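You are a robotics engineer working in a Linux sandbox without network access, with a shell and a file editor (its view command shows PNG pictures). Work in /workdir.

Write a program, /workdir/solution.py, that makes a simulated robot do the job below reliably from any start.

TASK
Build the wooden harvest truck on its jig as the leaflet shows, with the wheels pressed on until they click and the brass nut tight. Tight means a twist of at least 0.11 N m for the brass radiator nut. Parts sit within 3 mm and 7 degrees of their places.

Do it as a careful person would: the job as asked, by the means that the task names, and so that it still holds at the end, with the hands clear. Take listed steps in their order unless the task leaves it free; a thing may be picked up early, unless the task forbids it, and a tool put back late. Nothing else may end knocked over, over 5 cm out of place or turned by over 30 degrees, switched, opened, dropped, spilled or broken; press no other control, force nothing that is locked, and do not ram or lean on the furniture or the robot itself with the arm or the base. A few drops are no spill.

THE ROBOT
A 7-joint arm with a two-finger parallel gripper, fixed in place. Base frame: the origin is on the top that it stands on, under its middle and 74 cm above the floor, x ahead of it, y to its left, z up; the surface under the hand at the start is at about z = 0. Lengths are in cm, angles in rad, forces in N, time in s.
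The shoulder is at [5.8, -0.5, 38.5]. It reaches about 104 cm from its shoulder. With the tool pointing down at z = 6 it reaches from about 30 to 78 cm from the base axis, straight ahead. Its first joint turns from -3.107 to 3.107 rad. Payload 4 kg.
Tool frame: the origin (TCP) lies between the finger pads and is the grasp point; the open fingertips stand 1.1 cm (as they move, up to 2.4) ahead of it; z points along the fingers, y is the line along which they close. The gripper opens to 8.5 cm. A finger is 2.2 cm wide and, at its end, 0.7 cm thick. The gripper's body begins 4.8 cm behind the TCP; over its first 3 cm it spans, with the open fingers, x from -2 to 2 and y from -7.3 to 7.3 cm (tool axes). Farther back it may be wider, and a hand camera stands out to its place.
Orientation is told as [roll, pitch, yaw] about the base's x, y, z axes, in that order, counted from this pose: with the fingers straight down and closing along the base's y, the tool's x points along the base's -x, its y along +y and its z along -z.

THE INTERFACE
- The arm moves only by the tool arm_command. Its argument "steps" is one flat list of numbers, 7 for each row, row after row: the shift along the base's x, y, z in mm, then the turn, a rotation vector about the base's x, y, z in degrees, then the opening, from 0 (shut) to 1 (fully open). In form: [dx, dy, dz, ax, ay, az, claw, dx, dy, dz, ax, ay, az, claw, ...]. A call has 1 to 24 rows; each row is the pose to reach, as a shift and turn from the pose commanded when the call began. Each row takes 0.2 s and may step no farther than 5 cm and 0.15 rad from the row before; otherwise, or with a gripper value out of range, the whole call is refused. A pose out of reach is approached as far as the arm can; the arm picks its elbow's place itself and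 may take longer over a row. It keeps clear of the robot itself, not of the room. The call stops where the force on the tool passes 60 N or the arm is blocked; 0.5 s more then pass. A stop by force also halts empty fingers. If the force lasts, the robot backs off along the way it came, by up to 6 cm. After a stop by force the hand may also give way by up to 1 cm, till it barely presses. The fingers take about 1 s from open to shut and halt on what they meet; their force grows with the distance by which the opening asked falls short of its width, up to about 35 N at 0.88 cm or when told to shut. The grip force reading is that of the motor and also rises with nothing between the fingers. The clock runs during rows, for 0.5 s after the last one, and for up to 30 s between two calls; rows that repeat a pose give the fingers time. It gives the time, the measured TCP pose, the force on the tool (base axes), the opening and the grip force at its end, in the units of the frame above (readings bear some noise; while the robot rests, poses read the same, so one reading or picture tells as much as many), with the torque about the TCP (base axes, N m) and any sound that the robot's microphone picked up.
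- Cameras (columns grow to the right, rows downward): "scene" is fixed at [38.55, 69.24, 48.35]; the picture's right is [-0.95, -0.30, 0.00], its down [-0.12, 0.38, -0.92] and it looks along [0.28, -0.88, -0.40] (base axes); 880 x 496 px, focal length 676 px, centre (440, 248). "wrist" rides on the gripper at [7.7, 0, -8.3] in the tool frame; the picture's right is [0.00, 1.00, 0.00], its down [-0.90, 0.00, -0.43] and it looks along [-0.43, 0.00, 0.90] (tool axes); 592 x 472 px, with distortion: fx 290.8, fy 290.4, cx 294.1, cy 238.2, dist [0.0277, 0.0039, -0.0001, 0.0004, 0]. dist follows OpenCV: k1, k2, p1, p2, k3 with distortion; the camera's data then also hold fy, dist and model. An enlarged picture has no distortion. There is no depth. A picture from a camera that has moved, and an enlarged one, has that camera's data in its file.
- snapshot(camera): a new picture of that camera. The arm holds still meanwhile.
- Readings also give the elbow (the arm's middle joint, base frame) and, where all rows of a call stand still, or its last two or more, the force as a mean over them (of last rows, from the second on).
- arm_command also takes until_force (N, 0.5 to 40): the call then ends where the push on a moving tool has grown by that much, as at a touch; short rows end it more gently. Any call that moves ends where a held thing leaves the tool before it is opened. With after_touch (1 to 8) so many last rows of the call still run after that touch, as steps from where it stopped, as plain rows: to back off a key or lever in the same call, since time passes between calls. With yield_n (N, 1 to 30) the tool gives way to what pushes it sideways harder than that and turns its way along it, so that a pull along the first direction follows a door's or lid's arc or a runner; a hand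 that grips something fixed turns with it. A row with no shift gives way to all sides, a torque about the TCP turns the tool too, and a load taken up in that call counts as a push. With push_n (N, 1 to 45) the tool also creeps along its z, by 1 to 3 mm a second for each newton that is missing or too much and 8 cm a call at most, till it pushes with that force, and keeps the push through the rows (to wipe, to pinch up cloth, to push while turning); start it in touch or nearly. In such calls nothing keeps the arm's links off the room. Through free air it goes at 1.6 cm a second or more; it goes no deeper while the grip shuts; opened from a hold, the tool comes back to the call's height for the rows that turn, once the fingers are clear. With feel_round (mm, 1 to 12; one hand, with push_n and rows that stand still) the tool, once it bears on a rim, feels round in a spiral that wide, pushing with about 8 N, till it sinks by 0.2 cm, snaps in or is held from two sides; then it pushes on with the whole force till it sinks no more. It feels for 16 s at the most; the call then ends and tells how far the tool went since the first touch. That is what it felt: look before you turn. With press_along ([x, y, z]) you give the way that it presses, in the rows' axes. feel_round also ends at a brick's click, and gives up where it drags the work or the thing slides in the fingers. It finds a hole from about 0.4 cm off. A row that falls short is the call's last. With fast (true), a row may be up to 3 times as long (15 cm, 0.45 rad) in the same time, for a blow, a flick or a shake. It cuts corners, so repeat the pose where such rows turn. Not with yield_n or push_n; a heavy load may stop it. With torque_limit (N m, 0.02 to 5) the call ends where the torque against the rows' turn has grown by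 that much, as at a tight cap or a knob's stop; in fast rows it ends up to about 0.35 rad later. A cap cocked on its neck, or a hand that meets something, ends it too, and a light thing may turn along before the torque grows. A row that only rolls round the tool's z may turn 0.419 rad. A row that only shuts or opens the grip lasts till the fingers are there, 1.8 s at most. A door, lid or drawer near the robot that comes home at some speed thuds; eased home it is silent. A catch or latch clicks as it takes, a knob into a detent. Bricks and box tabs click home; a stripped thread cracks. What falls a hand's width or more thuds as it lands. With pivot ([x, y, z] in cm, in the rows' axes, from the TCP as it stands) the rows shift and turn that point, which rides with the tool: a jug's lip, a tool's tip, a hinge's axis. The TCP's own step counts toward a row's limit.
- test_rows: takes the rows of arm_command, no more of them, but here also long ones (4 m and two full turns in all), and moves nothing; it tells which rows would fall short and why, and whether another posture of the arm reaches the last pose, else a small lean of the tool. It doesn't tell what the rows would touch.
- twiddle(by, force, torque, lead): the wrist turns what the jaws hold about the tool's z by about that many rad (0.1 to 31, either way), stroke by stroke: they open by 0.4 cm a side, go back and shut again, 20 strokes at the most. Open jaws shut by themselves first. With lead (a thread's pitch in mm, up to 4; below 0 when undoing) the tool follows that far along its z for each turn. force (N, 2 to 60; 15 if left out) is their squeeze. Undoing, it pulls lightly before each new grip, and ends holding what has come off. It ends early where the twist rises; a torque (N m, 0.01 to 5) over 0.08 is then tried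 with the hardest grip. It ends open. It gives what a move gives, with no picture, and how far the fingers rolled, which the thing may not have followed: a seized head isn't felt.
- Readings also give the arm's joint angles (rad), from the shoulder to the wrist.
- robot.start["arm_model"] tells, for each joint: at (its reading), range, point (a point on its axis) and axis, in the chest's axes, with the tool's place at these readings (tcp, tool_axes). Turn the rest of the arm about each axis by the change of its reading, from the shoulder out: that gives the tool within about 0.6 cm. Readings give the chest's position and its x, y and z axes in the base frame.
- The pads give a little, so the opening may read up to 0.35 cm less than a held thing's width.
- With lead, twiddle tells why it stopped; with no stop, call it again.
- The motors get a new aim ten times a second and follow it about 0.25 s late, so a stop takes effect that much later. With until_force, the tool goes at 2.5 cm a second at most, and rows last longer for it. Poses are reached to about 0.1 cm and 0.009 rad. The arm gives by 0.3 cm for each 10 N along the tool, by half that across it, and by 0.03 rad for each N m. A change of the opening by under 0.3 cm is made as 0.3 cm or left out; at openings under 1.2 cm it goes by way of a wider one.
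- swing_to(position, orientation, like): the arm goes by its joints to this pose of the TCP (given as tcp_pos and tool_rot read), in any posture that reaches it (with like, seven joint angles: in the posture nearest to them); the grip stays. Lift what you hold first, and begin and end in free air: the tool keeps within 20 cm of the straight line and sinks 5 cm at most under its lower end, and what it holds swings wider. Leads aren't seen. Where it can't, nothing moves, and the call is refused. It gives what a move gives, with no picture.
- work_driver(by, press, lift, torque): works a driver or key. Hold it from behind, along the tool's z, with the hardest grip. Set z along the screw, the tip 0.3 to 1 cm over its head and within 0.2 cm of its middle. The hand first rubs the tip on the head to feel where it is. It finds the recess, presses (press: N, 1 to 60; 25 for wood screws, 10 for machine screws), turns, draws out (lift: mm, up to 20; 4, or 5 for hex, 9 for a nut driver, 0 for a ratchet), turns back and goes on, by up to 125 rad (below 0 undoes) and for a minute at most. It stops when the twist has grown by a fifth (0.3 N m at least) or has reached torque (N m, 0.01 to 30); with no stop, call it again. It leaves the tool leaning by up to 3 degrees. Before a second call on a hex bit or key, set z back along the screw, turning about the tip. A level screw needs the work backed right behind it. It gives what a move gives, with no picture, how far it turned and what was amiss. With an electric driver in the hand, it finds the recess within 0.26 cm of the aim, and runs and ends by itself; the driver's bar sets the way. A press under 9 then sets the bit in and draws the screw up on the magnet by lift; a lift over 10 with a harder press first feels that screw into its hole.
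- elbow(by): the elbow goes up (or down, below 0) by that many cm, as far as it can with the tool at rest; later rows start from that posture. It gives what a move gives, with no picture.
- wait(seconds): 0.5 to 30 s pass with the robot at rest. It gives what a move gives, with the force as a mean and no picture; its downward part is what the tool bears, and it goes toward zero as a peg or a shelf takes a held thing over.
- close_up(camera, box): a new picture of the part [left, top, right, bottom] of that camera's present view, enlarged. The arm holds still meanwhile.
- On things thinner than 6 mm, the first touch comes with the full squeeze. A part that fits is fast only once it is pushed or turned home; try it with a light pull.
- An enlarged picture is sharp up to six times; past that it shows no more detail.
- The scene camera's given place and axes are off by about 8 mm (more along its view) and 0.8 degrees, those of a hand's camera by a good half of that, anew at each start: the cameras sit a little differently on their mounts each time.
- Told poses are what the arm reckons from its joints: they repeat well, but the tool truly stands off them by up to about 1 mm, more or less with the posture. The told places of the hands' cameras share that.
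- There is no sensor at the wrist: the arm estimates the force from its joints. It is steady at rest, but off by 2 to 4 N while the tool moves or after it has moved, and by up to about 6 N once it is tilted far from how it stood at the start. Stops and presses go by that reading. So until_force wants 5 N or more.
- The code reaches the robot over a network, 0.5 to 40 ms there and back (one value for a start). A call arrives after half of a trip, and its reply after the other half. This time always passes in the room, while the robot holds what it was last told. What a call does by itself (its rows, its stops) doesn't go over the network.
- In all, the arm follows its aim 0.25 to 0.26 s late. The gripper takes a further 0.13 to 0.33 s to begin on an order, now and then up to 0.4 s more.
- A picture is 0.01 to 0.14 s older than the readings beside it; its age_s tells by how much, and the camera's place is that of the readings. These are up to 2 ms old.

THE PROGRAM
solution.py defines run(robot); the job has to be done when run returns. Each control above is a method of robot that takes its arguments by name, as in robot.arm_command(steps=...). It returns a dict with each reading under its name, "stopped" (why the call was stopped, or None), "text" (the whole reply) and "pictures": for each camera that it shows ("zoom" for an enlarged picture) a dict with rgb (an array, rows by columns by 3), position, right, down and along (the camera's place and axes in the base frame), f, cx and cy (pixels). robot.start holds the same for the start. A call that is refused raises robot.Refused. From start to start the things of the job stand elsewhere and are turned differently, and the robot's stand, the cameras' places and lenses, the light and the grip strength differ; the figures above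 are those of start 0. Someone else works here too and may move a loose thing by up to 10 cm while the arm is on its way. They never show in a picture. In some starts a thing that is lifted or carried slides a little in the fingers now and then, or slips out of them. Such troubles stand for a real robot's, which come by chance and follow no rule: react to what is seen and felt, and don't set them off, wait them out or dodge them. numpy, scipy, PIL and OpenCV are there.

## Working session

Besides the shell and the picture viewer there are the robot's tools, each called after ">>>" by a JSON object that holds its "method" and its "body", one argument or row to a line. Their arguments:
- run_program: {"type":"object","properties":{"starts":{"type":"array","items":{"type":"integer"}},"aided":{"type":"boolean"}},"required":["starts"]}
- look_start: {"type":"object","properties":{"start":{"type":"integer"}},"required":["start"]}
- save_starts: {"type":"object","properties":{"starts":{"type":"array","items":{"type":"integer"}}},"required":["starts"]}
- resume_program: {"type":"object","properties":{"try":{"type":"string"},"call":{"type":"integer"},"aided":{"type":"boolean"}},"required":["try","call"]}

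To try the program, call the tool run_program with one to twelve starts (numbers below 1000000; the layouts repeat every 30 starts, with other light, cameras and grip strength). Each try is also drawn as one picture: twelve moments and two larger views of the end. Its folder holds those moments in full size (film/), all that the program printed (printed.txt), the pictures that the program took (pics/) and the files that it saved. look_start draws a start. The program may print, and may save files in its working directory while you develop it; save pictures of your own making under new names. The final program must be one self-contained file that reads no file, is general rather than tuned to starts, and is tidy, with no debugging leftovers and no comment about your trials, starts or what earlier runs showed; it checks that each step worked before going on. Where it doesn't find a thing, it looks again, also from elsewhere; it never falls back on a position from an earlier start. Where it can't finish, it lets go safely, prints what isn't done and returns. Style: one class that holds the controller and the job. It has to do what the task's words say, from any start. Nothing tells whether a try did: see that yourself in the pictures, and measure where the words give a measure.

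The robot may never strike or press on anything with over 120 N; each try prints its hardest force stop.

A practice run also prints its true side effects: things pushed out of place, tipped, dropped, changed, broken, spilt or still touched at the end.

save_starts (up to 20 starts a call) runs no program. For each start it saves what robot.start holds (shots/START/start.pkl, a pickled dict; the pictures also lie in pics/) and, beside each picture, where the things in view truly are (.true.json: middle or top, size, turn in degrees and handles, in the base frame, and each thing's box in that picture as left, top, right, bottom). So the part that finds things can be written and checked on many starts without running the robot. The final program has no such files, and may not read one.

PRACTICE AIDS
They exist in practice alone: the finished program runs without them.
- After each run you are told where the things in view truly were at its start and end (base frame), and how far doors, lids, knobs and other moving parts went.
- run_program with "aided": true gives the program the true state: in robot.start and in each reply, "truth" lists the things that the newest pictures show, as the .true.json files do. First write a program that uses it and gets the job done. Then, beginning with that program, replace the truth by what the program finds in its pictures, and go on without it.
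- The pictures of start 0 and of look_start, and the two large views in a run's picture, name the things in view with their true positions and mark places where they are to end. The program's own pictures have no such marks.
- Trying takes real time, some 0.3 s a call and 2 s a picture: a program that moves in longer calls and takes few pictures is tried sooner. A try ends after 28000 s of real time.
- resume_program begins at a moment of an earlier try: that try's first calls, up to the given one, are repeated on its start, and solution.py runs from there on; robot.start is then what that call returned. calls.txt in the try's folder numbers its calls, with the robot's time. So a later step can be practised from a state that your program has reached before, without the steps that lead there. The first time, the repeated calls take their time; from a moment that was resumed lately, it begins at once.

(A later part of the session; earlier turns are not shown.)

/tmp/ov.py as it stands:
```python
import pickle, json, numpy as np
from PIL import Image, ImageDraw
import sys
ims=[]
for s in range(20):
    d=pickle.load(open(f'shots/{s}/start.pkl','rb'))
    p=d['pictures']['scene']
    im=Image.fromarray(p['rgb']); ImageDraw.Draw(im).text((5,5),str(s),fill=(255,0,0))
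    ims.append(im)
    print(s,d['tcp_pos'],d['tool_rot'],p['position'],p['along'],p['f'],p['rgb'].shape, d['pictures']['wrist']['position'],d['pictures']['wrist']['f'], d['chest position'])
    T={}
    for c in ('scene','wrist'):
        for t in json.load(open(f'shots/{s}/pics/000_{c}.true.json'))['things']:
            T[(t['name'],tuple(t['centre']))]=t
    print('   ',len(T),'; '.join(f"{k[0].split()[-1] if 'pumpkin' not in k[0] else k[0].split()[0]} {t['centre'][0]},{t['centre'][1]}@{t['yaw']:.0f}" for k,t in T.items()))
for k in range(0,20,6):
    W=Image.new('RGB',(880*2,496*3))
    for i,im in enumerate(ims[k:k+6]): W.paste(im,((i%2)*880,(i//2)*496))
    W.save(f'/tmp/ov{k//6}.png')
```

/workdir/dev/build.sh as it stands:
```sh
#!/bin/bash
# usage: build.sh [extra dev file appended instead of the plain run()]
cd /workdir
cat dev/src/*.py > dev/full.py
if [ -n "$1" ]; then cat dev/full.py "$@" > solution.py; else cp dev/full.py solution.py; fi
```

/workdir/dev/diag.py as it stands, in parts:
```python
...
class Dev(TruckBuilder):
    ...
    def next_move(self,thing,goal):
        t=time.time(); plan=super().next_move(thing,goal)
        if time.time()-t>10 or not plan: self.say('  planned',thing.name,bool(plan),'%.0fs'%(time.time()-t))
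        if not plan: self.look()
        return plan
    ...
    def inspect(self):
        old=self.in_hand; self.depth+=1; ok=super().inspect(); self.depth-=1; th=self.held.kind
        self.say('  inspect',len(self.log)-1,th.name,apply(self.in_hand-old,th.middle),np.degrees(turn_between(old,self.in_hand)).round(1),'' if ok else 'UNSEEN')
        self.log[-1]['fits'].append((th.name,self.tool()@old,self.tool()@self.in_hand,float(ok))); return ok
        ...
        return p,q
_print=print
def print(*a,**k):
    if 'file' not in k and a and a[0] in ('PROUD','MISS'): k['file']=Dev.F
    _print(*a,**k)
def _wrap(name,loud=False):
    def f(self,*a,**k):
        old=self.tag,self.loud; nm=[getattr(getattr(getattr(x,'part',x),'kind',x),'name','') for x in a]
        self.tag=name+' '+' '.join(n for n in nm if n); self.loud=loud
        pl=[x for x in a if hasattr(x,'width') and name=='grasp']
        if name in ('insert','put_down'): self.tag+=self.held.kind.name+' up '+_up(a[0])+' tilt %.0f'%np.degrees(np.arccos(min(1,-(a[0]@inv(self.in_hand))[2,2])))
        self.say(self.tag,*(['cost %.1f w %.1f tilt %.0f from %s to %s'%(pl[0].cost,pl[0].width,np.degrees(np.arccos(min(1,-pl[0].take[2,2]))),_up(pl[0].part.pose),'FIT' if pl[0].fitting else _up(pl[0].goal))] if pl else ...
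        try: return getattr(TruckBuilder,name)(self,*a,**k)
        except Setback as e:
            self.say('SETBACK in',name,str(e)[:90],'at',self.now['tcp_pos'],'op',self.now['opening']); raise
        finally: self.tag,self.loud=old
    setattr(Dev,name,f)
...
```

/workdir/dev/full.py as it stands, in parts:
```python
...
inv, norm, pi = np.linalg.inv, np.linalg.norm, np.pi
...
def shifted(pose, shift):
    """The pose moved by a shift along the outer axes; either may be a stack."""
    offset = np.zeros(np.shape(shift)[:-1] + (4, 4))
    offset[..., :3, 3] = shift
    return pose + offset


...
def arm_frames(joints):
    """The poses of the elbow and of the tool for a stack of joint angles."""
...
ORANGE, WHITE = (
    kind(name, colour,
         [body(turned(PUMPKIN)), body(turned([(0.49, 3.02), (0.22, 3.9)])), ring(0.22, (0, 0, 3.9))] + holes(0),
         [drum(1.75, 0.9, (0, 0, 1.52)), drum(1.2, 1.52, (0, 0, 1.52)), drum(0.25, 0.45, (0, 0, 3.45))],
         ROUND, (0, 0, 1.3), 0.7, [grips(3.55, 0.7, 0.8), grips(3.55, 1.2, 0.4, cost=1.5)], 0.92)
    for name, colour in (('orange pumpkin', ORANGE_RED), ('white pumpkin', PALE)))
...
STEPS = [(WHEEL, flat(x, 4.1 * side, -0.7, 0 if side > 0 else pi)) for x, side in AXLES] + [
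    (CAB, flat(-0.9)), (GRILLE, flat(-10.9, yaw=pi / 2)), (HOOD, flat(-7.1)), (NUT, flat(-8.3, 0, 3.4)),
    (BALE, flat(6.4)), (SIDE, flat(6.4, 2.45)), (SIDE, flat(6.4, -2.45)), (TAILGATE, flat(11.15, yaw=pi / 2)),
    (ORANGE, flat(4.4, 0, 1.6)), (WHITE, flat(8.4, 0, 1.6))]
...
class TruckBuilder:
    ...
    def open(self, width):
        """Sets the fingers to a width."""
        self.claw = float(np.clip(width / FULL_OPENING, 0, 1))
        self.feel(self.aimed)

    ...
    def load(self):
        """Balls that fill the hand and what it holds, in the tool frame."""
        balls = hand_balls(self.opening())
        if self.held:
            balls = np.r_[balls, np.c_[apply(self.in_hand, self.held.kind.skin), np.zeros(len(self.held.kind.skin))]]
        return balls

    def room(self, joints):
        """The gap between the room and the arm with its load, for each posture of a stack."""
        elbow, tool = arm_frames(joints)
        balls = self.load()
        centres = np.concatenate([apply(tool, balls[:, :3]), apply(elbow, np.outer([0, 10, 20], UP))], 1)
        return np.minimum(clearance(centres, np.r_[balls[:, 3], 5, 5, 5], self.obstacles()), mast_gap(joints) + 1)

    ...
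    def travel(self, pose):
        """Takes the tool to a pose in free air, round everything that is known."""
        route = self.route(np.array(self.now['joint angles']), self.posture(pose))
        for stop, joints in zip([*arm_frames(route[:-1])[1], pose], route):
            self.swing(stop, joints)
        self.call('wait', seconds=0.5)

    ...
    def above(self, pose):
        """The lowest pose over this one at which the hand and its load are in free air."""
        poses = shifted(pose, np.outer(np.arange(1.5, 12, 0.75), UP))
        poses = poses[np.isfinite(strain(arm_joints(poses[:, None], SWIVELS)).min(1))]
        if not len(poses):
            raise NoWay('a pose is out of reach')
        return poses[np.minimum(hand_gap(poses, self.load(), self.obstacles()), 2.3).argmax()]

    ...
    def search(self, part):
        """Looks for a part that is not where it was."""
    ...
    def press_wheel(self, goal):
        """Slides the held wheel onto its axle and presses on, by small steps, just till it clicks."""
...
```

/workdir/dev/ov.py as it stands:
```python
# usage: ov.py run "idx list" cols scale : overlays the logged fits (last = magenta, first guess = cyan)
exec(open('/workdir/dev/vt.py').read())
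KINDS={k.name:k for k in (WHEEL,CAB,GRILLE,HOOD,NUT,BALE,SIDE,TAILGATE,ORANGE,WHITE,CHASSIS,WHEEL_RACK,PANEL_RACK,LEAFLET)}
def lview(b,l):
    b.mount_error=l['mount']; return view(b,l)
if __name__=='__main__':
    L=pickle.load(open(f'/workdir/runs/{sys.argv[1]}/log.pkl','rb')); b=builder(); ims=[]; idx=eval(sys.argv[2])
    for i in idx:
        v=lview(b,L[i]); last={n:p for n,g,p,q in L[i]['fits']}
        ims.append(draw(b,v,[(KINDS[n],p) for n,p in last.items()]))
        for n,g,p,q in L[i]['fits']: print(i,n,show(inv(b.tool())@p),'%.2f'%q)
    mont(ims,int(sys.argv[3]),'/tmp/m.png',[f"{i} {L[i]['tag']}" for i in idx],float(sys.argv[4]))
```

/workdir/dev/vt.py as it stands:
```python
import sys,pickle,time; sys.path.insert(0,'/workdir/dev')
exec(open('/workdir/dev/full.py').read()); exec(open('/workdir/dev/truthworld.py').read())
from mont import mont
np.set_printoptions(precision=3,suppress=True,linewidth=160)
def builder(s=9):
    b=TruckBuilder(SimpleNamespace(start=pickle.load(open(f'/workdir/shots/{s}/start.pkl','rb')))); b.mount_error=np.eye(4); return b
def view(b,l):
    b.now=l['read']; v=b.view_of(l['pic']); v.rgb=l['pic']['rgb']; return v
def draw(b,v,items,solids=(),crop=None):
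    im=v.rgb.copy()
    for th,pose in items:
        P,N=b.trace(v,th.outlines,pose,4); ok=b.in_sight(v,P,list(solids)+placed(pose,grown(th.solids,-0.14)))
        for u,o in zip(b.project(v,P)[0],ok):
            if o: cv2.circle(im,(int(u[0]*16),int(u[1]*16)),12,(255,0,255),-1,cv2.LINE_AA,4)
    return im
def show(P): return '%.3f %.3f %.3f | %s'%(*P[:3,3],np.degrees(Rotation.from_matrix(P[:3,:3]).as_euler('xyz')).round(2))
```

```bash
cd /workdir && python - <<'EOF'
import pickle
L=pickle.load(open('runs/040_start63/log.pkl','rb'))
print(L[44]['read']['text'])
EOF
grep -n "" runs/040_start63/calls.txt | sed -n 124,135p | cut -c1-260; python dev/ov.py 040_start63 "[42,43,44,45,47,48]" 3 0.8; grep -n "60 N\|passed its limit" runs/0[2-4]*/diag.txt | cut -c1-260 | head
```

```text
time: 217.9
tcp_pos: [46.51, 38.75, 3.85]
tool_rot: [0.01, 0.002, 2.359]
wrist_force: [1.7, 0.3, 1.0]
torque: [0.08, 0.25, -0.19]
opening: 4.92
grip_force: 24.1
joint angles: [0.78, 1.054, 0.033, 1.407, -0.042, 0.691, -1.511]
elbow: [32.41, 25.4, 59.2]
joints allow a turn about the tool's z of: [2.269, -5.411]
chest position: [0.01, 0.01, 38.48]
chest axes: [[1.0, 0.0, 0.0], [0.0, 1.0, 0.0], [0.0, 0.0, 1.0]]
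stops so far: 1, the hardest at 60 N
124:124 207.8 s arm_command
125:125 211.7 s arm_command
126:126 212.4 s arm_command
127:127 213.1 s arm_command
128:128 213.8 s arm_command
129:129 214.6 s arm_command
130:130 215.3 s arm_command
131:131 216.2 s arm_command
132:132 217.9 s arm_command
133:133 218.0 s close_up
134:134 220.3 s wait
135:135 222.9 s arm_command
42 wheel 0.431 -0.036 0.346 | [-179.83   -0.    -89.95] 1.00
43 chassis 6.352 7.247 -0.357 | [179.83   0.04  89.98] 0.92
44 wheel 0.431 -0.036 0.346 | [-179.83   -0.    -89.95] 0.00
45 wheel 0.431 -0.036 0.346 | [-179.82   20.    -89.89] 0.00
47 wheel 0.431 -0.036 0.346 | [-179.82   20.    -89.89] 0.00
48 wheel 0.431 -0.036 0.346 | [-179.82   20.    -89.89] 0.00
runs/040_start63/diag.txt:89:[131 216]     arm_command [47.82 37.54  3.88] F [ 3.2  4.4 -1.4] op 4.92 stopped in row 1: the force on the tool passed its limit at 60 N (the  | 
runs/040_start63/diag.txt:220:[355 628]     twiddle [51.88 35.06 10.56] F [-2.8 -0.4  2.2] op 3.18 stops so far: 1, the hardest at 60 N / fingers rolled: 17.977 / strokes: 6 | None
runs/040_start63/diag.txt:222:[357 700]     twiddle [51.81 35.07 10.35] F [ 0.5 -2.2 -0.5] op 3.18 stops so far: 1, the hardest at 60 N / fingers rolled: 15.882 / strokes: 6 | None
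runs/040_start63/diag.txt:224:[359 745]     twiddle [51.78 35.03 10.47] F [-1.2 -1.4  0.2] op 3.18 stops so far: 1, the hardest at 60 N / fingers rolled: 3.822 / strokes: 5 / stopped: the twist at the wrist rose to the torque asked for | the twist at the wrist
runs/040_start63/diag.txt:226:[361 758]     twiddle [51.86 34.97 10.54] F [-0.8 -0.5 -0.3] op 3.18 stops so far: 1, the hardest at 60 N / fingers rolled: 0.035 / strokes: 2 / stopped: the twist at the wrist rose to the torque asked for | the twist at the wrist
runs/040_start63/diag.txt:228:[363 765]     twiddle [51.86 34.98 10.54] F [-0.8  0.4  1.1] op 3.18 stops so far: 1, the hardest at 60 N / fingers rolled: 0.593 / strokes: 1 | None
```

View /tmp/m.png

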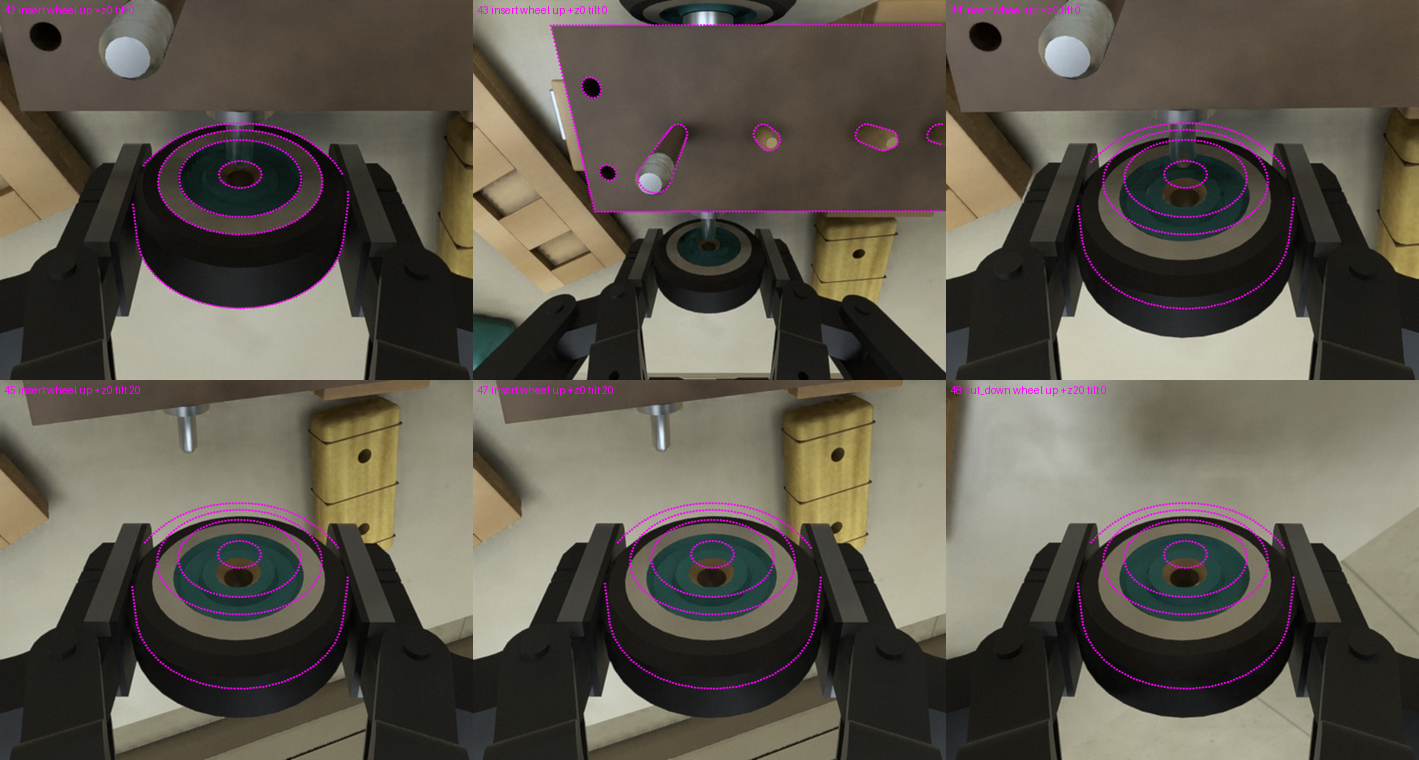

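```bash
cd /workdir && cat dev/resume.py; cat dev/resume.txt; grep -n "" runs/040_start60/diag.txt | awk -F'[[ ]' '$2>=398 && $2<=450' | cut -c1-200 | grep -v "fit .* chassis"; echo; grep -n "" runs/040_start68/diag.txt | awk -F'[[ ]' '$2>=436 && $2<=490' | cut -c1-220 | grep -v "fit .* chassis"
```

```text
# dev: continue a logged run from the moment that robot.start belongs to (log named in /workdir/dev/resume.txt)
KINDS={k.name:k for k in (WHEEL,CAB,GRILLE,HOOD,NUT,BALE,SIDE,TAILGATE,ORANGE,WHITE,CHASSIS,WHEEL_RACK,PANEL_RACK,LEAFLET)}
def resumed(robot):
    name,*opts=open('/workdir/dev/resume.txt').read().split('\n')
    name,call=name.split()
    L=pickle.load(open(f'/workdir/runs/{name}/log.pkl','rb')); t=robot.start['time']
    l=[e for e in L if e['n']<=int(call)][-1]
    first=pickle.load(open('/workdir/shots/0/start.pkl','rb'))
    import json,glob
    lens=json.load(open(sorted(glob.glob(f'/workdir/runs/{name}/pics/*wrist.json'))[0])) if False else None
    robot.start.setdefault('pictures',{}); robot.start['pictures'].setdefault('wrist',first['pictures']['wrist']); robot.start['pictures'].setdefault('scene',first['pictures']['scene'])
    b=Dev(robot); b.mount_error=l['mount']; b.chassis=l['chassis']; b.screens=l['screens']; b.n=l['n']
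    b.parts=[Part(kind=KINDS[n],pose=p,place=pl,lost=lo) for n,p,pl,lo in l['state']]
    c=[p for p in b.parts if p.kind.name==l['held'] and p.place is None]
    b.claw=b.opening()/FULL_OPENING
    if c: b.held=c[l.get('held_k') or 0]; b.in_hand=b.gripped=l['in_hand']; b.width=l.get('width') or round(b.opening(),2); b.leant=b.lean(); b.claw=0.0
    return b,opts
def run(robot):
    d,opts=resumed(robot); t=time.time(); d.take_stock=lambda: None
    global STEPS
    STEPS=[(k,pl) for k,pl in STEPS if not any(p.kind is k and p.place is not None and norm((p.place-pl)[:3,3])<1 for p in d.parts)]
    env={**globals(),'d':d}
    try: exec('\n'.join(opts) if ''.join(opts).strip() else 'd.build()',env)
    finally:
        pickle.dump(d.log,open('log.pkl','wb')); d.say('END real %.0f s'%(time.time()-t))
032_start44 285
d.call('twiddle',by=1,force=15,torque=0.15,lead=1.0); print({k:v for k,v in d.now.items() if k not in ('text','truth','pictures')})
270:[399 818] set_on_pins  home [54.21 -7.64  5.77]
271:[400 820]     arm_command [54.09 -7.61  9.34] F [ 1.5 -0.2  0.2] op 3.47 stopped in row 4: the force on the tool changed by as much as was aske | 
272:[401 820]   inspect 133 orange pumpkin [ 0.01  0.   -0.01] [0.3 0.7 0. ] 
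273:[402 837]     arm_command [54.07 -7.49  9.35] F [ 2.2 -1.8  6.1] op 3.47  | 
274:[403 837]   inspect 134 orange pumpkin [-0.03  0.   -0.03] [-0.  -1.3 -0. ] 
275:[405 838]   inspect 135 orange pumpkin [-0. -0.  0.] [-0.  -0.1 -0. ] 
277:[407 839] set_on_pins  home [54.2  -7.69  5.78]
278:[408 840]     arm_command [54.02 -7.59  9.36] F [ 1.3 -0.6  1.1] op 3.47 stopped in row 5: the force on the tool changed by as much as was aske | 
279:[409 840]   inspect 137 orange pumpkin [-0.  0.  0.] [-0. -0. -0.] 
280:[410 857]     arm_command [53.99 -7.51  9.37] F [ 0.4 -2.   7.1] op 3.47  | 
281:[411 857]   inspect 138 orange pumpkin [-0. -0.  0.] [-0. -0. -0.] 
282:[413 858]   inspect 139 orange pumpkin [ 0. -0. -0.] [ 0.1 -0.  -0. ] 
284:[415 859] set_on_pins  home [54.22 -7.7   5.79]
285:[416 861]     arm_command [54.03 -7.56  9.35] F [ 0.6 -0.4  0.7] op 3.47 stopped in row 5: the force on the tool changed by as much as was aske | 
286:[417 861]   inspect 141 orange pumpkin [-0.    0.01  0.  ] [-0.1  0.  -0. ] 
287:[418 878]     arm_command [54.1  -7.72  9.36] F [ 1.2 -0.4  5. ] op 3.47  | 
288:[419 878]   inspect 142 orange pumpkin [ 0.   -0.01 -0.  ] [ 0.  -0.1 -0. ] 
289:[420 879] SETBACK in insert the orange pumpkin does not go in at [54.07, -7.81, 9.4] op 3.47
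290:[420 879] recover orange pumpkin
291:[422 884] put_down orange pumpkin up +z0 tilt 1
292:[426 890]   inspect 143 orange pumpkin [-0.01  0.    0.02] [-0.  0. -0.] 
293:[430 897] grasp orange pumpkin cost 0.1 w 3.5 tilt 0 from +z0 to FIT
294:[434 909]   fit 144 orange pumpkin [-0.23 -0.36 -0.  ] [ 0. -0.  0.] q 0.96
295:[436 912]   fit 145 orange pumpkin [ 0.03  0.02 -0.  ] [ 0. -0. -0.] q 0.99
296:[441 918]   inspect 146 orange pumpkin [-0.    0.01 -0.02] [ 0.1 -0.5  0. ] 
297:[441 918] insert orange pumpkin up +z0 tilt 0
298:[445 930]   inspect 147 orange pumpkin [-0.  0.  0.] [-0.1 -0.1 -0. ] 
300:[448 932]   inspect 149 orange pumpkin [-0.   -0.   -0.01] [ 0.  -0.1  0. ] 
302:[450 934] set_on_pins  home [54.24 -7.68  5.78]

255:[438 1023]   inspect 130 side [-0.  0.  0.] [-0.1 -0.  -0. ] 
257:[440 1024] set_on_pins  home [35.51 58.22  4.1 ]
258:[441 1026]     arm_command [35.52 57.58  8.61] F [-0.1  1.7  0.7] op 0.68  | 
259:[442 1026]   inspect 132 side [0. 0. 0.] [0. 0. 0.] UNSEEN
261:[445 1031]   fit 133 side [0.14 0.03 0.3 ] [ 0.5  0.1 -0.1] q 0.68
262:[445 1031]   MISS side [0.01 0.05 0.04] True
263:[445 1031] ===== tailgate
264:[445 1031] grasp tailgate cost 6.1 w 5.6 tilt 30 from +z0 to FIT
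265:[450 1039]   fit 134 tailgate [ 0.52 -0.13  0.28] [ 0.   0.1 -0. ] q 0.98
266:[452 1042]   fit 135 tailgate [ 0.01 -0.01 -0.  ] [ 0.1  0.1 -0.1] q 0.97
267:[457 1048]   inspect 136 tailgate [ 0.01 -0.   -0.  ] [-0.1  0.4  0.2] 
268:[457 1048] insert tailgate up +z0 tilt 30
269:[460 1057]   inspect 137 tailgate [-0.01  0.    0.  ] [ 0.1  0.4 -0.1] 
271:[463 1061]   inspect 139 tailgate [ 0.01  0.01 -0.01] [-0.   0.1  0.1] 
273:[465 1062] set_on_pins  home [33.05 63.09  4.06]
274:[466 1065]     arm_command [33.09 62.53  8.46] F [-1.7  1.3  0.8] op 5.6 stopped in row 8: the force on the tool changed by as much as was aske | 
275:[467 1065]   inspect 141 tailgate [-0.   -0.01 -0.  ] [ 0.  -0.  -0.1] 
276:[468 1083]     arm_command [32.84 62.4   7.52] F [5.1 2.4 6.6] op 5.6  | 
277:[469 1083]   inspect 142 tailgate [ 0.01 -0.   -0.  ] [ 0.   0.8 -0.1] 
278:[471 1087] SETBACK in insert the arm falls short at [32.24, 58.7, 12.99] op 6.16
279:[471 1087] recover tailgate
280:[473 1090] ===== orange pumpkin
281:[473 1090] grasp orange pumpkin cost 0.1 w 3.5 tilt 0 from +z0 to FIT
282:[478 1106]   fit 143 orange pumpkin [-0.29 -0.52 -0.  ] [-0. -0.  0.] q 0.96
283:[480 1108]   fit 144 orange pumpkin [-0.03  0.03 -0.  ] [ 0. -0.  0.] q 1.02
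284:[485 1114]   inspect 145 orange pumpkin [ 0.02 -0.02 -0.01] [-0.  -0.5 -0. ] 
285:[485 1114] insert orange pumpkin up +z0 tilt 0
286:[489 1125]   inspect 146 orange pumpkin [-0.01  0.    0.  ] [-0.  -0.2 -0. ] 
```

```bash
cd /workdir && grep -n "" runs/040_start60/diag.txt | awk -F'[[ ]' '($2>=372 && $2<=399) || ($2>=450 && $2<=456)' | cut -c1-200 ; python dev/ov.py 040_start60 "[125,126,127,129,131,133,134,142,146]" 3 0.8
```

```text
255:[375 777]   fit 122 orange pumpkin [ 0.41  0.25 -0.  ] [-0. -0. -0.] q 0.96
256:[377 779]   fit 123 orange pumpkin [ 0.02 -0.01 -0.  ] [-0. -0. -0.] q 0.99
257:[382 785]   inspect 124 orange pumpkin [ 0.01  0.02 -0.01] [-0.1 -0.5 -0. ] 
258:[382 785] insert orange pumpkin up +z0 tilt 0
259:[386 791]   inspect 125 orange pumpkin [-0.02  0.   -0.59] [ 0.2 -0.3  0. ] 
260:[387 791]   fit 126 chassis [-0.01  0.03  0.03] [-0.  0. -0.] q 0.63
261:[389 794]   inspect 127 orange pumpkin [-0.01 -0.   -0.  ] [ 0.1 -0.4  0. ] 
262:[390 794]   fit 128 chassis [ 0.02  0.   -0.01] [-0.  -0.  -0.1] q 0.71
263:[391 795] set_on_pins  home [54.28 -7.67  5.79]
264:[392 798]     arm_command [54.31 -7.68  9.37] F [1.4 0.2 0.5] op 3.53 stopped in row 10: the force on the tool changed by as much as was ask | 
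265:[393 798]   inspect 129 orange pumpkin [-0.01 -0.    0.  ] [-0.  0. -0.] 
266:[394 815]     arm_command [54.1  -7.67  9.33] F [ 0.1 -0.2  8.2] op 3.47  | 
267:[395 815]   inspect 130 orange pumpkin [-0.02 -0.   -0.08] [0.  0.6 0. ] 
268:[397 816]   inspect 131 orange pumpkin [ 0.05  0.02 -0.08] [0.1 0.7 0. ] 
269:[398 816]   fit 132 chassis [ 0.09  0.01 -0.04] [-0.  -0.   0.1] q 0.72
270:[399 818] set_on_pins  home [54.21 -7.64  5.77]
302:[450 934] set_on_pins  home [54.24 -7.68  5.78]
303:[451 936]     arm_command [54.27 -7.71  9.35] F [ 0.3 -0.5  0. ] op 3.56  | 
304:[452 936]   inspect 151 orange pumpkin [-0.01 -0.    0.01] [0.  0.1 0. ] 
305:[455 940]   fit 152 chassis [-0.03 -0.01  0.01] [-0.   0.   0.3] q 0.63
306:[455 940]   fit 152 orange pumpkin [-0.04  0.    0.66] [ 0.1 -1.8  0. ] q 0.99
307:[455 940]   MISS orange pumpkin [0.07 0.02 0.12] True
308:[455 940] ===== white pumpkin
309:[455 940] grasp white pumpkin cost 1.5 w 3.5 tilt 16 from +z0 to FIT
125 orange pumpkin -0.016 0.021 2.432 | [-179.66   -0.73  -15.  ] 1.00
126 chassis -4.323 1.131 11.437 | [-179.87   -0.39  -15.24] 0.63
127 orange pumpkin -0.031 0.014 2.430 | [-179.46   -1.05  -15.  ] 1.00
129 orange pumpkin -0.038 0.013 2.431 | [-179.49   -1.02  -15.  ] 1.00
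131 orange pumpkin 0.028 0.025 2.270 | [-179.65    0.29  -15.  ] 1.00
133 orange pumpkin 0.062 0.017 2.257 | [-179.5     1.06  -14.99] 1.00
134 orange pumpkin -0.001 0.018 2.232 | [-179.2    -0.21  -15.  ] 1.00
142 orange pumpkin -0.014 0.015 2.233 | [-179.16   -0.47  -15.  ] 1.00
146 orange pumpkin 0.014 0.010 3.011 | [179.94   0.48 180.  ] 1.00
```

View /tmp/m.png

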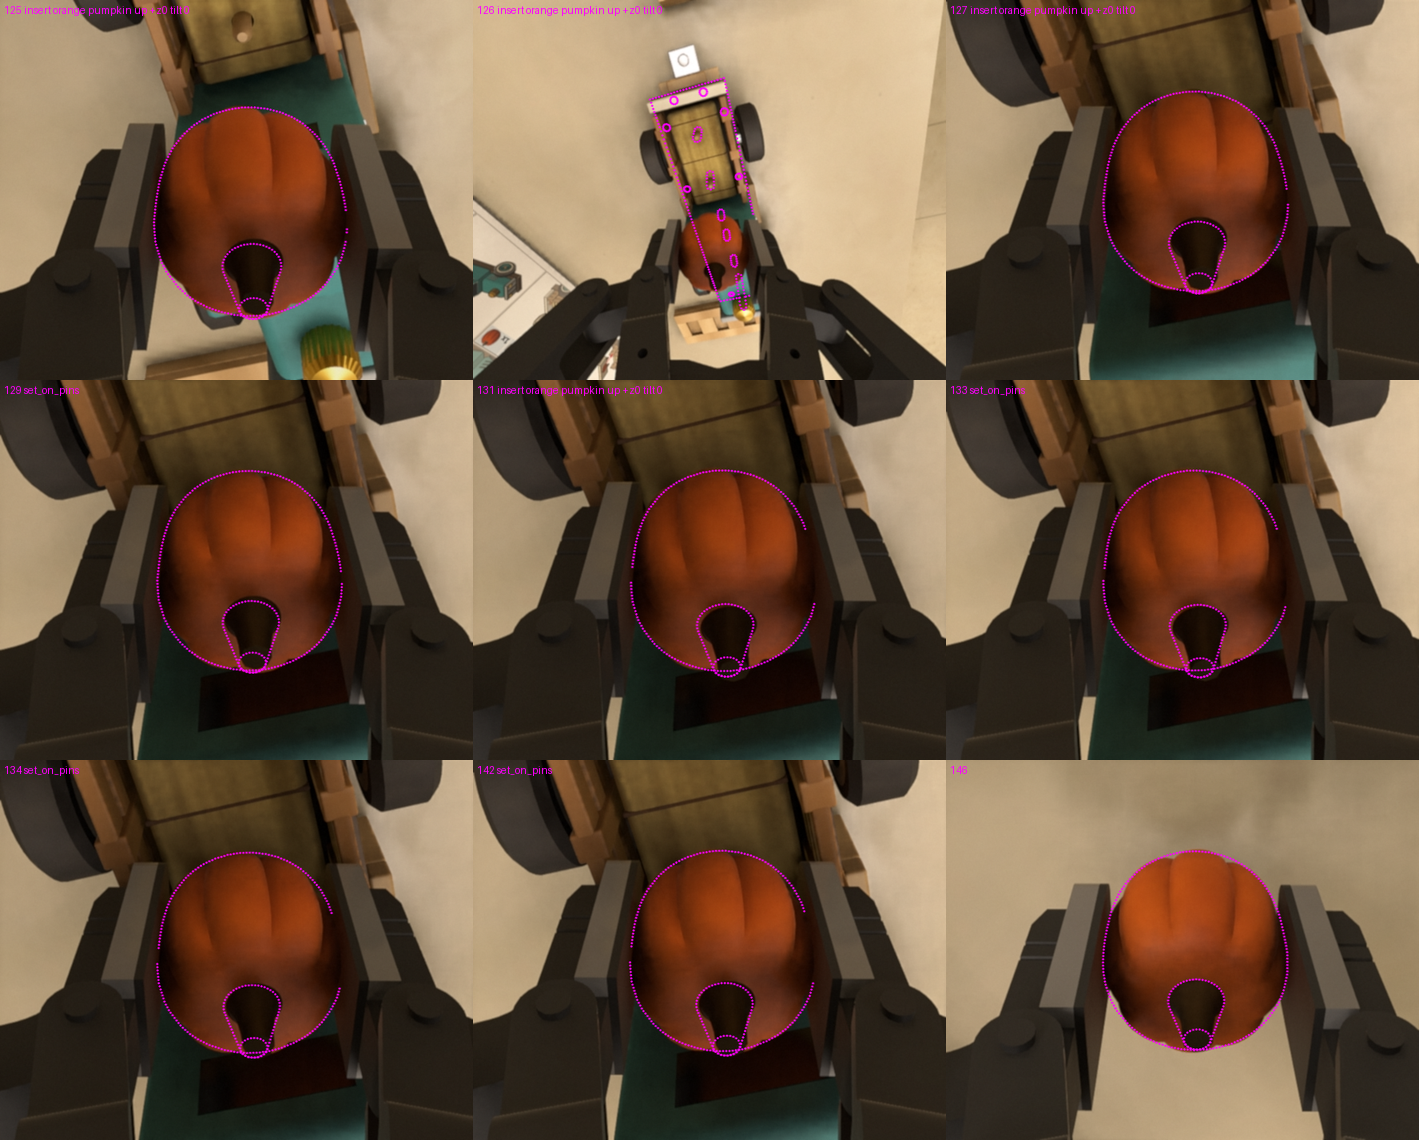

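```bash
cd /workdir && python - <<'EOF'
import re,glob,numpy as np
for f in sorted(glob.glob('runs/03[12]_*/diag.txt')+glob.glob('runs/040_*/diag.txt')):
    prev=''
    for l in open(f):
        m=re.search(r'inspect \d+ (.*?) \[(.*?)\] \[(.*?)\]',l)
        if m:
            d=np.array(m[2].split(),float); r=np.array(m[3].split(),float)
            if np.abs(d).max()>0.2 or np.abs(r).max()>3: print(f[5:16],m[1],d,r,'|',prev[:60].strip())
        elif not l.split(']')[1].startswith('   fit'): prev=l
EOF
```

```text
031_start19 hood [0.01 0.   0.46] [-0.   4.   0.2] | [223 346] insert hood up +z0 tilt 0
031_start5/ orange pumpkin [-0.03 -0.   -0.27] [-0.  -0.4  0. ] | [457 1000] insert orange pumpkin up +z0 tilt 7
032_start35 side [-0.07 -0.    0.5 ] [-0.2  0.4  0.1] | [352 755] insert side up +z0 tilt 8
032_start38 cab [ 0.02 -0.    0.65] [ 0.   1.7 -0.2] | [183 289] insert cab up +z0 tilt 0
032_start38 side [-0.47 -0.04  0.19] [0.4 3.7 0.5] | [427 1019] insert side up +z0 tilt 24
032_start38 side [-0.17 -0.01 -0.33] [ 0.1 -0.3  0.2] | [427 1019] insert side up +z0 tilt 24
032_start38 side [-0.93  0.    0.48] [-0.2 -0.4  0.1] | [439 1058] put_down side up -x0 tilt 63
032_start39 hood [0.01 0.02 1.29] [ 0.1 -0.2  0. ] | [37 52] grasp hood cost 0.1 w 4.8 tilt 0 from +z0 to +z0
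032_start39 grille [-0.09  0.01  0.61] [ 0.1 -0.1 -0.2] | [228 372] insert grille up +z0 tilt 8
032_start39 bale [0.01 0.   0.16] [-0.  -3.4  0.1] | [309 669] insert bale up +z0 tilt 0
040_start36 grille [-0.   -0.    0.32] [ 0.1 -0.  -0. ] | [219 378] insert grille up +z0 tilt 0
040_start42 side [-0.06  0.    0.45] [ 0.   0.3 -0.2] | [378 836] insert side up +z0 tilt 8
040_start48 bale [-0.    0.    0.25] [-0.  -0.  -0.1] | [83 167] put_down bale up +z0 tilt 0
040_start48 wheel [-0.02 -0.    0.14] [-0.   3.7  0.1] | [160 306] insert wheel up +z0 tilt 16
040_start48 tailgate [ 0.03 -0.    0.27] [ 0.1 -0.2  0.2] | [393 880] insert tailgate up +z0 tilt 0
040_start60 cab [0.17 0.   0.27] [ 0.2 -2.2 -0. ] | [171 283] insert cab up +z0 tilt 40
040_start60 orange pumpkin [-0.02  0.   -0.59] [ 0.2 -0.3  0. ] | [382 785] insert orange pumpkin up +z0 tilt 0
040_start62 side [-0.05  0.    0.26] [0.1 0.  0.1] | [396 875] insert side up +z0 tilt 8
```

```bash
cd /workdir && sed -n 378,388p runs/040_start60/calls.txt && cat > dev/resume.txt <<'EOF'
040_start60 382
d.loud=True
osw=d.swing
def sw(pose,joints):
    q0=np.array(d.now['joint angles']); qs=np.linspace(q0,joints,25)
    print('path',arm_frames(qs)[1][::3,:3,3].round(1).tolist(),'room',d.room(qs).round(1))
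    osw(pose,joints); print(d.now['text']); old=d.in_hand; d.inspect(); print('slid',(d.in_hand-old)[:3,3])
d.swing=sw
goal=d.chassis@STEPS[0][1]; plan=d.next_move(ORANGE,goal)
d.gripped, d.in_hand = (pose @ inv(plan.goal) @ goal for pose in (d.gripped, d.in_hand))
d.travel(d.above(shifted(goal @ inv(d.in_hand), (0,0,1.65))))
EOF
dev/build.sh dev/diag.py dev/resume.py
```

```text
378 781.3 s arm_command
379 783.1 s arm_command
380 784.6 s arm_command
381 785.3 s arm_command
382 785.3 s close_up
383 787.8 s swing_to
384 789.8 s swing_to
385 790.9 s wait
386 790.9 s close_up
387 791.4 s close_up
388 794.4 s arm_command
```

>>> {"method": "resume_program", "body": {
  "try": "040_start60",
  "call": 381,
  "aided": true
}}

```text
start 60: the program ran to its end; ended at 792 s after 5 calls; force stops 0; side effects: ht pumpkin orange is still touched; picture: runs/041_start60/film.png
truly, at the start (base frame, cm): teal truck hood middle [74.6, -35.9, 1.7], turned -54.0 degrees; teal truck cab middle [92.5, -26.4, 3.3], turned 152.0 degrees; slatted truck side middle [44.6, 9.5, 2.7], turned 132.0 degrees; slatted truck side middle [41.8, 7.0, 2.7], turned 132.0 degrees; cream truck tailgate middle [47.4, 12.1, 2.6], turned -138.0 degrees; silver truck grille middle [50.2, 14.6, 2.9], turned -138.0 degrees; little hay bale middle [84.6, -18.0, 0.8], turned -61.0 degrees; orange wooden pumpkin middle [60.6, 0.7, 2.0], turned 62.0 degrees; white wooden pumpkin middle [26.8, 4.2, 2.0], turned 65.0 degrees; wooden truck wheel middle [73.5, -21.8, 3.3], turned 136.0 degrees; wooden truck wheel middle [70.8, -24.7, 3.3], turned 136.0 degrees; wooden truck wheel middle [68.0, -27.6, 3.3], turned 136.0 degrees; wooden truck wheel middle [65.2, -30.5, 3.3], turned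 136.0 degrees; brass radiator nut middle [49.6, -21.5, 0.9], turned -34.0 degrees; truck leaflet middle [39.4, -38.8, 13.3], turned 152.0 degrees
truly, at the end (base frame, cm): teal truck hood middle [62.4, -15.7, 5.9], turned 137.0 degrees; teal truck cab middle [58.0, -11.4, 7.5], turned 136.0 degrees; slatted truck side middle [51.1, -8.0, 5.1], turned 136.0 degrees; slatted truck side middle [54.5, -4.5, 5.1], turned 135.0 degrees; cream truck tailgate middle [49.4, -2.8, 5.0], turned 135.0 degrees; silver truck grille middle [65.1, -18.4, 5.3], turned 135.0 degrees; little hay bale middle [52.8, -6.2, 5.0], turned 136.0 degrees; orange wooden pumpkin middle [54.3, -7.6, 15.2], turned 107.0 degrees; white wooden pumpkin middle [26.8, 4.2, 2.0], turned 65.0 degrees; wooden truck wheel middle [55.3, -2.9, 3.5], turned -45.0 degrees; wooden truck wheel middle [49.5, -8.8, 3.5], turned 135.0 degrees; wooden truck wheel middle [65.4, -12.9, 3.5], turned -45.0 degrees; wooden truck wheel middle [59.6, -18.8, 3.5], turned 135.0 degrees; brass radiator nut middle [63.2, -16.6, 8.4], turned -44.0 degrees; wooden truck chassis middle [57.3, -10.7, 5.6], turned 135.0 degrees; rail holder middle [46.0, 10.8, 0.9], turned 132.0 degrees
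path [[60.7, 0.6, 6.1], [60.5, 0.0, 7.6], [60.3, -0.6, 9.1], [60.0, -1.2, 10.7], [59.7, -1.7, 12.2], [59.3, -2.3, 13.6], [58.9, -2.8, 15.1], [58.4, -3.3, 16.6], [57.9, -3.8, 18.0]] room [3.  3.  2.9 2.7 2.5 2.3 2.3 2.5 2.7 2.9 3.  3.  3.  3.  3.  3.  3.  3.  3.  3.  3.  3.  3.  3.  3. ]
time: 787.9
tcp_pos: [57.93, -3.85, 18.02]
tool_rot: [-0.002, -0.005, -1.442]
wrist_force: [0.7, 0.1, -1.3]
torque: [0.0, 0.18, 0.11]
opening: 3.53
grip_force: 38.3
joint angles: [-0.073, 0.74, 0.0, 1.546, 0.009, 0.857, 1.768]
elbow: [34.2, -2.6, 69.61]
chest position: [-0.01, 0.0, 38.48]
chest axes: [[1.0, 0.0, 0.0], [0.0, 1.0, 0.0], [0.0, 0.0, 1.0]]
slid [-0.03  0.03 -0.59]
path [[57.9, -3.9, 18.0], [57.5, -4.4, 17.7], [57.1, -4.9, 17.4], [56.6, -5.4, 17.1], [56.2, -5.9, 16.8], [55.7, -6.3, 16.5], [55.3, -6.8, 16.3], [54.8, -7.3, 16.0], [54.3, -7.7, 15.7]] room [3.  3.  3.  3.  3.  3.  3.  3.  3.  3.  3.  3.  3.  3.  3.  3.  3.  3.  3.  3.  3.  3.  2.9 2.8 2.7]
time: 790.5
tcp_pos: [54.27, -7.71, 15.72]
tool_rot: [0.004, 0.0, -1.049]
wrist_force: [1.4, -0.7, -0.7]
torque: [0.12, 0.2, -0.09]
opening: 3.53
grip_force: 37.3
joint angles: [-0.171, 0.723, -0.012, 1.688, 0.01, 0.73, 2.246]
elbow: [33.3, -5.21, 70.01]
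chest position: [-0.01, 0.0, 38.48]
chest axes: [[1.0, 0.0, 0.0], [0.0, 1.0, 0.0], [0.0, 0.0, 1.0]]
slid [-0.02 -0.01 -0.  ]
```

```bash
cd /workdir && cat > dev/resume.txt <<'EOF'
040_start63 124
d.loud=True
ocall=d.call
def call(c,**a):
    st=ocall(c,**a); r=d.now
    print(c,np.array(a.get('steps',[0]*7))[-7:].round(2),'->',r['tcp_pos'],r['tool_rot'],'F',r['wrist_force'],'T',r['torque'],'op',r['opening'],r['grip_force'],[l for l in r['text'].split('\n') if 'heard' in l or 'stop' in l],[t['centre'] for t in r.get('truth',[]) if 'wheel' in t['name'] and abs(t['centre'][1]-37.2)<2])
    return st
d.call=call
place=STEPS[0][1]; print(place[:3,3])
goal=d.chassis@place; goal[:3,3]=[48.32,37.28,3.51]
print(d.press_wheel(goal))
EOF
dev/build.sh dev/diag.py dev/resume.py
```

```text
(no output)
```

>>> {"method": "resume_program", "body": {
  "try": "040_start63",
  "call": 124,
  "aided": true
}}

```text
start 63: the program crashed; ended at 208 s after 0 calls; force stops 0; side effects: ht wheel is still touched; picture: runs/042_start63/film.png
truly, at the start (base frame, cm): teal truck hood middle [52.4, 58.8, 1.7], turned 30.0 degrees; teal truck cab middle [74.4, 47.1, 3.3], turned -123.0 degrees; slatted truck side middle [36.8, 4.1, 2.7], turned -107.0 degrees; slatted truck side middle [40.4, 3.0, 2.7], turned -107.0 degrees; cream truck tailgate middle [33.2, 5.2, 2.6], turned -17.0 degrees; silver truck grille middle [29.5, 6.4, 2.9], turned -17.0 degrees; little hay bale middle [38.5, 34.7, 0.8], turned 142.0 degrees; orange wooden pumpkin middle [22.4, 22.5, 2.0], turned 75.0 degrees; white wooden pumpkin middle [18.0, -2.5, 2.0], turned -5.0 degrees; wooden truck wheel middle [52.0, 45.5, 3.3], turned -108.0 degrees; wooden truck wheel middle [55.8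, 44.2, 3.3], turned -108.0 degrees; wooden truck wheel middle [59.6, 43.0, 3.3], turned -108.0 degrees; wooden truck wheel middle [63.4, 41.8, 3.3], turned -108.0 degrees; brass radiator nut middle [31.1, 26.3, 0.9], turned 113.0 degrees; truck leaflet middle [74.3, 16.5, 13.3], turned -150.0 degrees; wooden truck chassis middle [46.0, 29.1, 5.6], turned -135.0 degrees
truly, at the end (base frame, cm): teal truck hood middle [52.4, 58.8, 1.7], turned 30.0 degrees; teal truck cab middle [74.4, 47.1, 3.3], turned -123.0 degrees; slatted truck side middle [36.8, 4.1, 2.7], turned -107.0 degrees; slatted truck side middle [40.4, 3.0, 2.7], turned -107.0 degrees; cream truck tailgate middle [33.2, 5.2, 2.6], turned -17.0 degrees; silver truck grille middle [29.5, 6.4, 2.9], turned -17.0 degrees; little hay bale middle [38.5, 34.7, 0.8], turned 142.0 degrees; orange wooden pumpkin middle [22.4, 22.5, 2.0], turned 75.0 degrees; wooden truck wheel middle [47.0, 38.5, 3.5], turned 45.0 degrees; wooden truck wheel middle [54.1, 31.4, 3.5], turned -135.0 degrees; wooden truck wheel middle [44.1, 21.3, 3.5], turned -135.0 degrees; wooden truck wheel middle [63.4, 41.7, 3.3], turned -108.0 degrees; brass radiator nut middle [31.1, 26.3, 0.9], turned 113.0 degrees; wooden truck chassis middle [46.0, 29.1, 5.6], turned -135.0 degrees; wheel holder middle [57.7, 43.7, 0.7], turned -108.0 degrees; truck leaflet middle [74.3, 16.5, 13.3], turned -150.0 degrees
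Traceback (most recent call last):
  File "solution.py", line 1766, in run
    try: exec('\n'.join(opts) if ''.join(opts).strip() else 'd.build()',env)
         ~~~~^^^^^^^^^^^^^^^^^^^^^^^^^^^^^^^^^^^^^^^^^^^^^^^^^^^^^^^^^^^^^^^
  File "<string>", line 8, in <module>
  File "solution.py", line 1714, in print
    if 'file' not in k and a and a[0] in ('PROUD','MISS'): k['file']=Dev.F
                                 ^^^^^^^^^^^^^^^^^^^^^^^^
ValueError: The truth value of an array with more than one element is ambiguous. Use a.any() or a.all()
```

```bash
cd /workdir && python - <<'EOF'
s=open('dev/diag.py').read()
i=s.index('_print=print'); j=s.index('def _wrap')
open('dev/diag.py','w').write(s[:i]+s[j:])
EOF
dev/build.sh dev/diag.py dev/resume.py
```

```text
(no output)
```

>>> {"method": "resume_program", "body": {
  "try": "040_start63",
  "call": 124,
  "aided": true
}}

```text
start 63: the program ran to its end; ended at 216 s after 6 calls; force stops 0; side effects: ht wheel is still touched; picture: runs/043_start63/film.png
truly, at the start (base frame, cm): teal truck hood middle [52.4, 58.8, 1.7], turned 30.0 degrees; teal truck cab middle [74.4, 47.1, 3.3], turned -123.0 degrees; slatted truck side middle [36.8, 4.1, 2.7], turned -107.0 degrees; slatted truck side middle [40.4, 3.0, 2.7], turned -107.0 degrees; cream truck tailgate middle [33.2, 5.2, 2.6], turned -17.0 degrees; silver truck grille middle [29.5, 6.4, 2.9], turned -17.0 degrees; little hay bale middle [38.5, 34.7, 0.8], turned 142.0 degrees; orange wooden pumpkin middle [22.4, 22.5, 2.0], turned 75.0 degrees; white wooden pumpkin middle [18.0, -2.5, 2.0], turned -5.0 degrees; wooden truck wheel middle [52.0, 45.5, 3.3], turned -108.0 degrees; wooden truck wheel middle [55.8, 44.2, 3.3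], turned -108.0 degrees; wooden truck wheel middle [59.6, 43.0, 3.3], turned -108.0 degrees; wooden truck wheel middle [63.4, 41.8, 3.3], turned -108.0 degrees; brass radiator nut middle [31.1, 26.3, 0.9], turned 113.0 degrees; truck leaflet middle [74.3, 16.5, 13.3], turned -150.0 degrees; wooden truck chassis middle [46.0, 29.1, 5.6], turned -135.0 degrees
truly, at the end (base frame, cm): teal truck hood middle [52.4, 58.8, 1.7], turned 30.0 degrees; teal truck cab middle [74.4, 47.1, 3.3], turned -123.0 degrees; slatted truck side middle [36.8, 4.1, 2.7], turned -107.0 degrees; slatted truck side middle [40.4, 3.0, 2.7], turned -107.0 degrees; cream truck tailgate middle [33.2, 5.2, 2.6], turned -17.0 degrees; little hay bale middle [38.5, 34.7, 0.8], turned 142.0 degrees; orange wooden pumpkin middle [22.4, 22.5, 2.0], turned 75.0 degrees; wooden truck wheel middle [48.2, 37.2, 4.0], turned 46.0 degrees; wooden truck wheel middle [54.1, 31.4, 4.0], turned -135.0 degrees; wooden truck wheel middle [44.1, 21.3, 3.6], turned -135.0 degrees; wooden truck wheel middle [63.4, 41.7, 3.3], turned -108.0 degrees; brass radiator nut middle [31.1, 26.3, 0.9], turned 113.0 degrees; wooden truck chassis middle [46.0, 29.0, 5.9], turned -135.0 degrees; wheel holder middle [57.7, 43.7, 0.7], turned -108.0 degrees; truck leaflet middle [74.3, 16.5, 13.3], turned -150.0 degrees; rail holder middle [35.0, 4.7, 0.9], turned -107.0 degrees
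[-7.3 -4.1 -0.7]
arm_command [ 11.67 -11.09  -0.15   0.04   0.04   0.12   0.  ] -> [47.86, 37.72, 3.85] [0.0, 0.004, 2.355] F [-2.1, 0.8, 1.4] T [-0.06, -0.26, -0.13] op 4.96 24.3 [] [[48.1, 37.4, 3.5]]
arm_command [ 0.42 -0.42  0.    0.    0.    0.    0.  ] -> [47.86, 37.72, 3.85] [0.0, 0.004, 2.355] F [-2.0, 0.9, 1.3] T [-0.03, -0.27, -0.14] op 4.96 24.7 [] [[48.1, 37.4, 3.5]]
arm_command [ 0.42 -0.42  0.    0.    0.    0.    0.  ] -> [47.91, 37.66, 3.85] [0.0, 0.004, 2.355] F [-1.4, 1.4, 1.6] T [-0.15, -0.19, -0.13] op 4.96 24.5 [] [[48.2, 37.3, 3.5]]
arm_command [ 0.42 -0.42  0.    0.    0.    0.    0.  ] -> [47.95, 37.63, 3.85] [0.0, 0.004, 2.356] F [-2.7, 2.2, 1.6] T [-0.23, -0.28, -0.11] op 4.96 24.3 [] [[48.3, 37.3, 3.5]]
arm_command [ 0.42 -0.42  0.    0.    0.    0.    0.  ] -> [48.01, 37.56, 3.85] [0.0, 0.004, 2.355] F [-3.4, 2.7, 1.3] T [-0.28, -0.4, -0.13] op 4.96 24.9 [] [[48.3, 37.2, 3.5]]
arm_command [ 0.42 -0.42  0.    0.    0.    0.    0.  ] -> [47.96, 37.49, 3.8] [0.002, 0.005, 2.353] F [-4.4, -1.3, -0.2] T [0.12, -0.3, -0.32] op 4.92 24.6 ['heard: snap'] [[48.2, 37.2, 4.0]]
True
```

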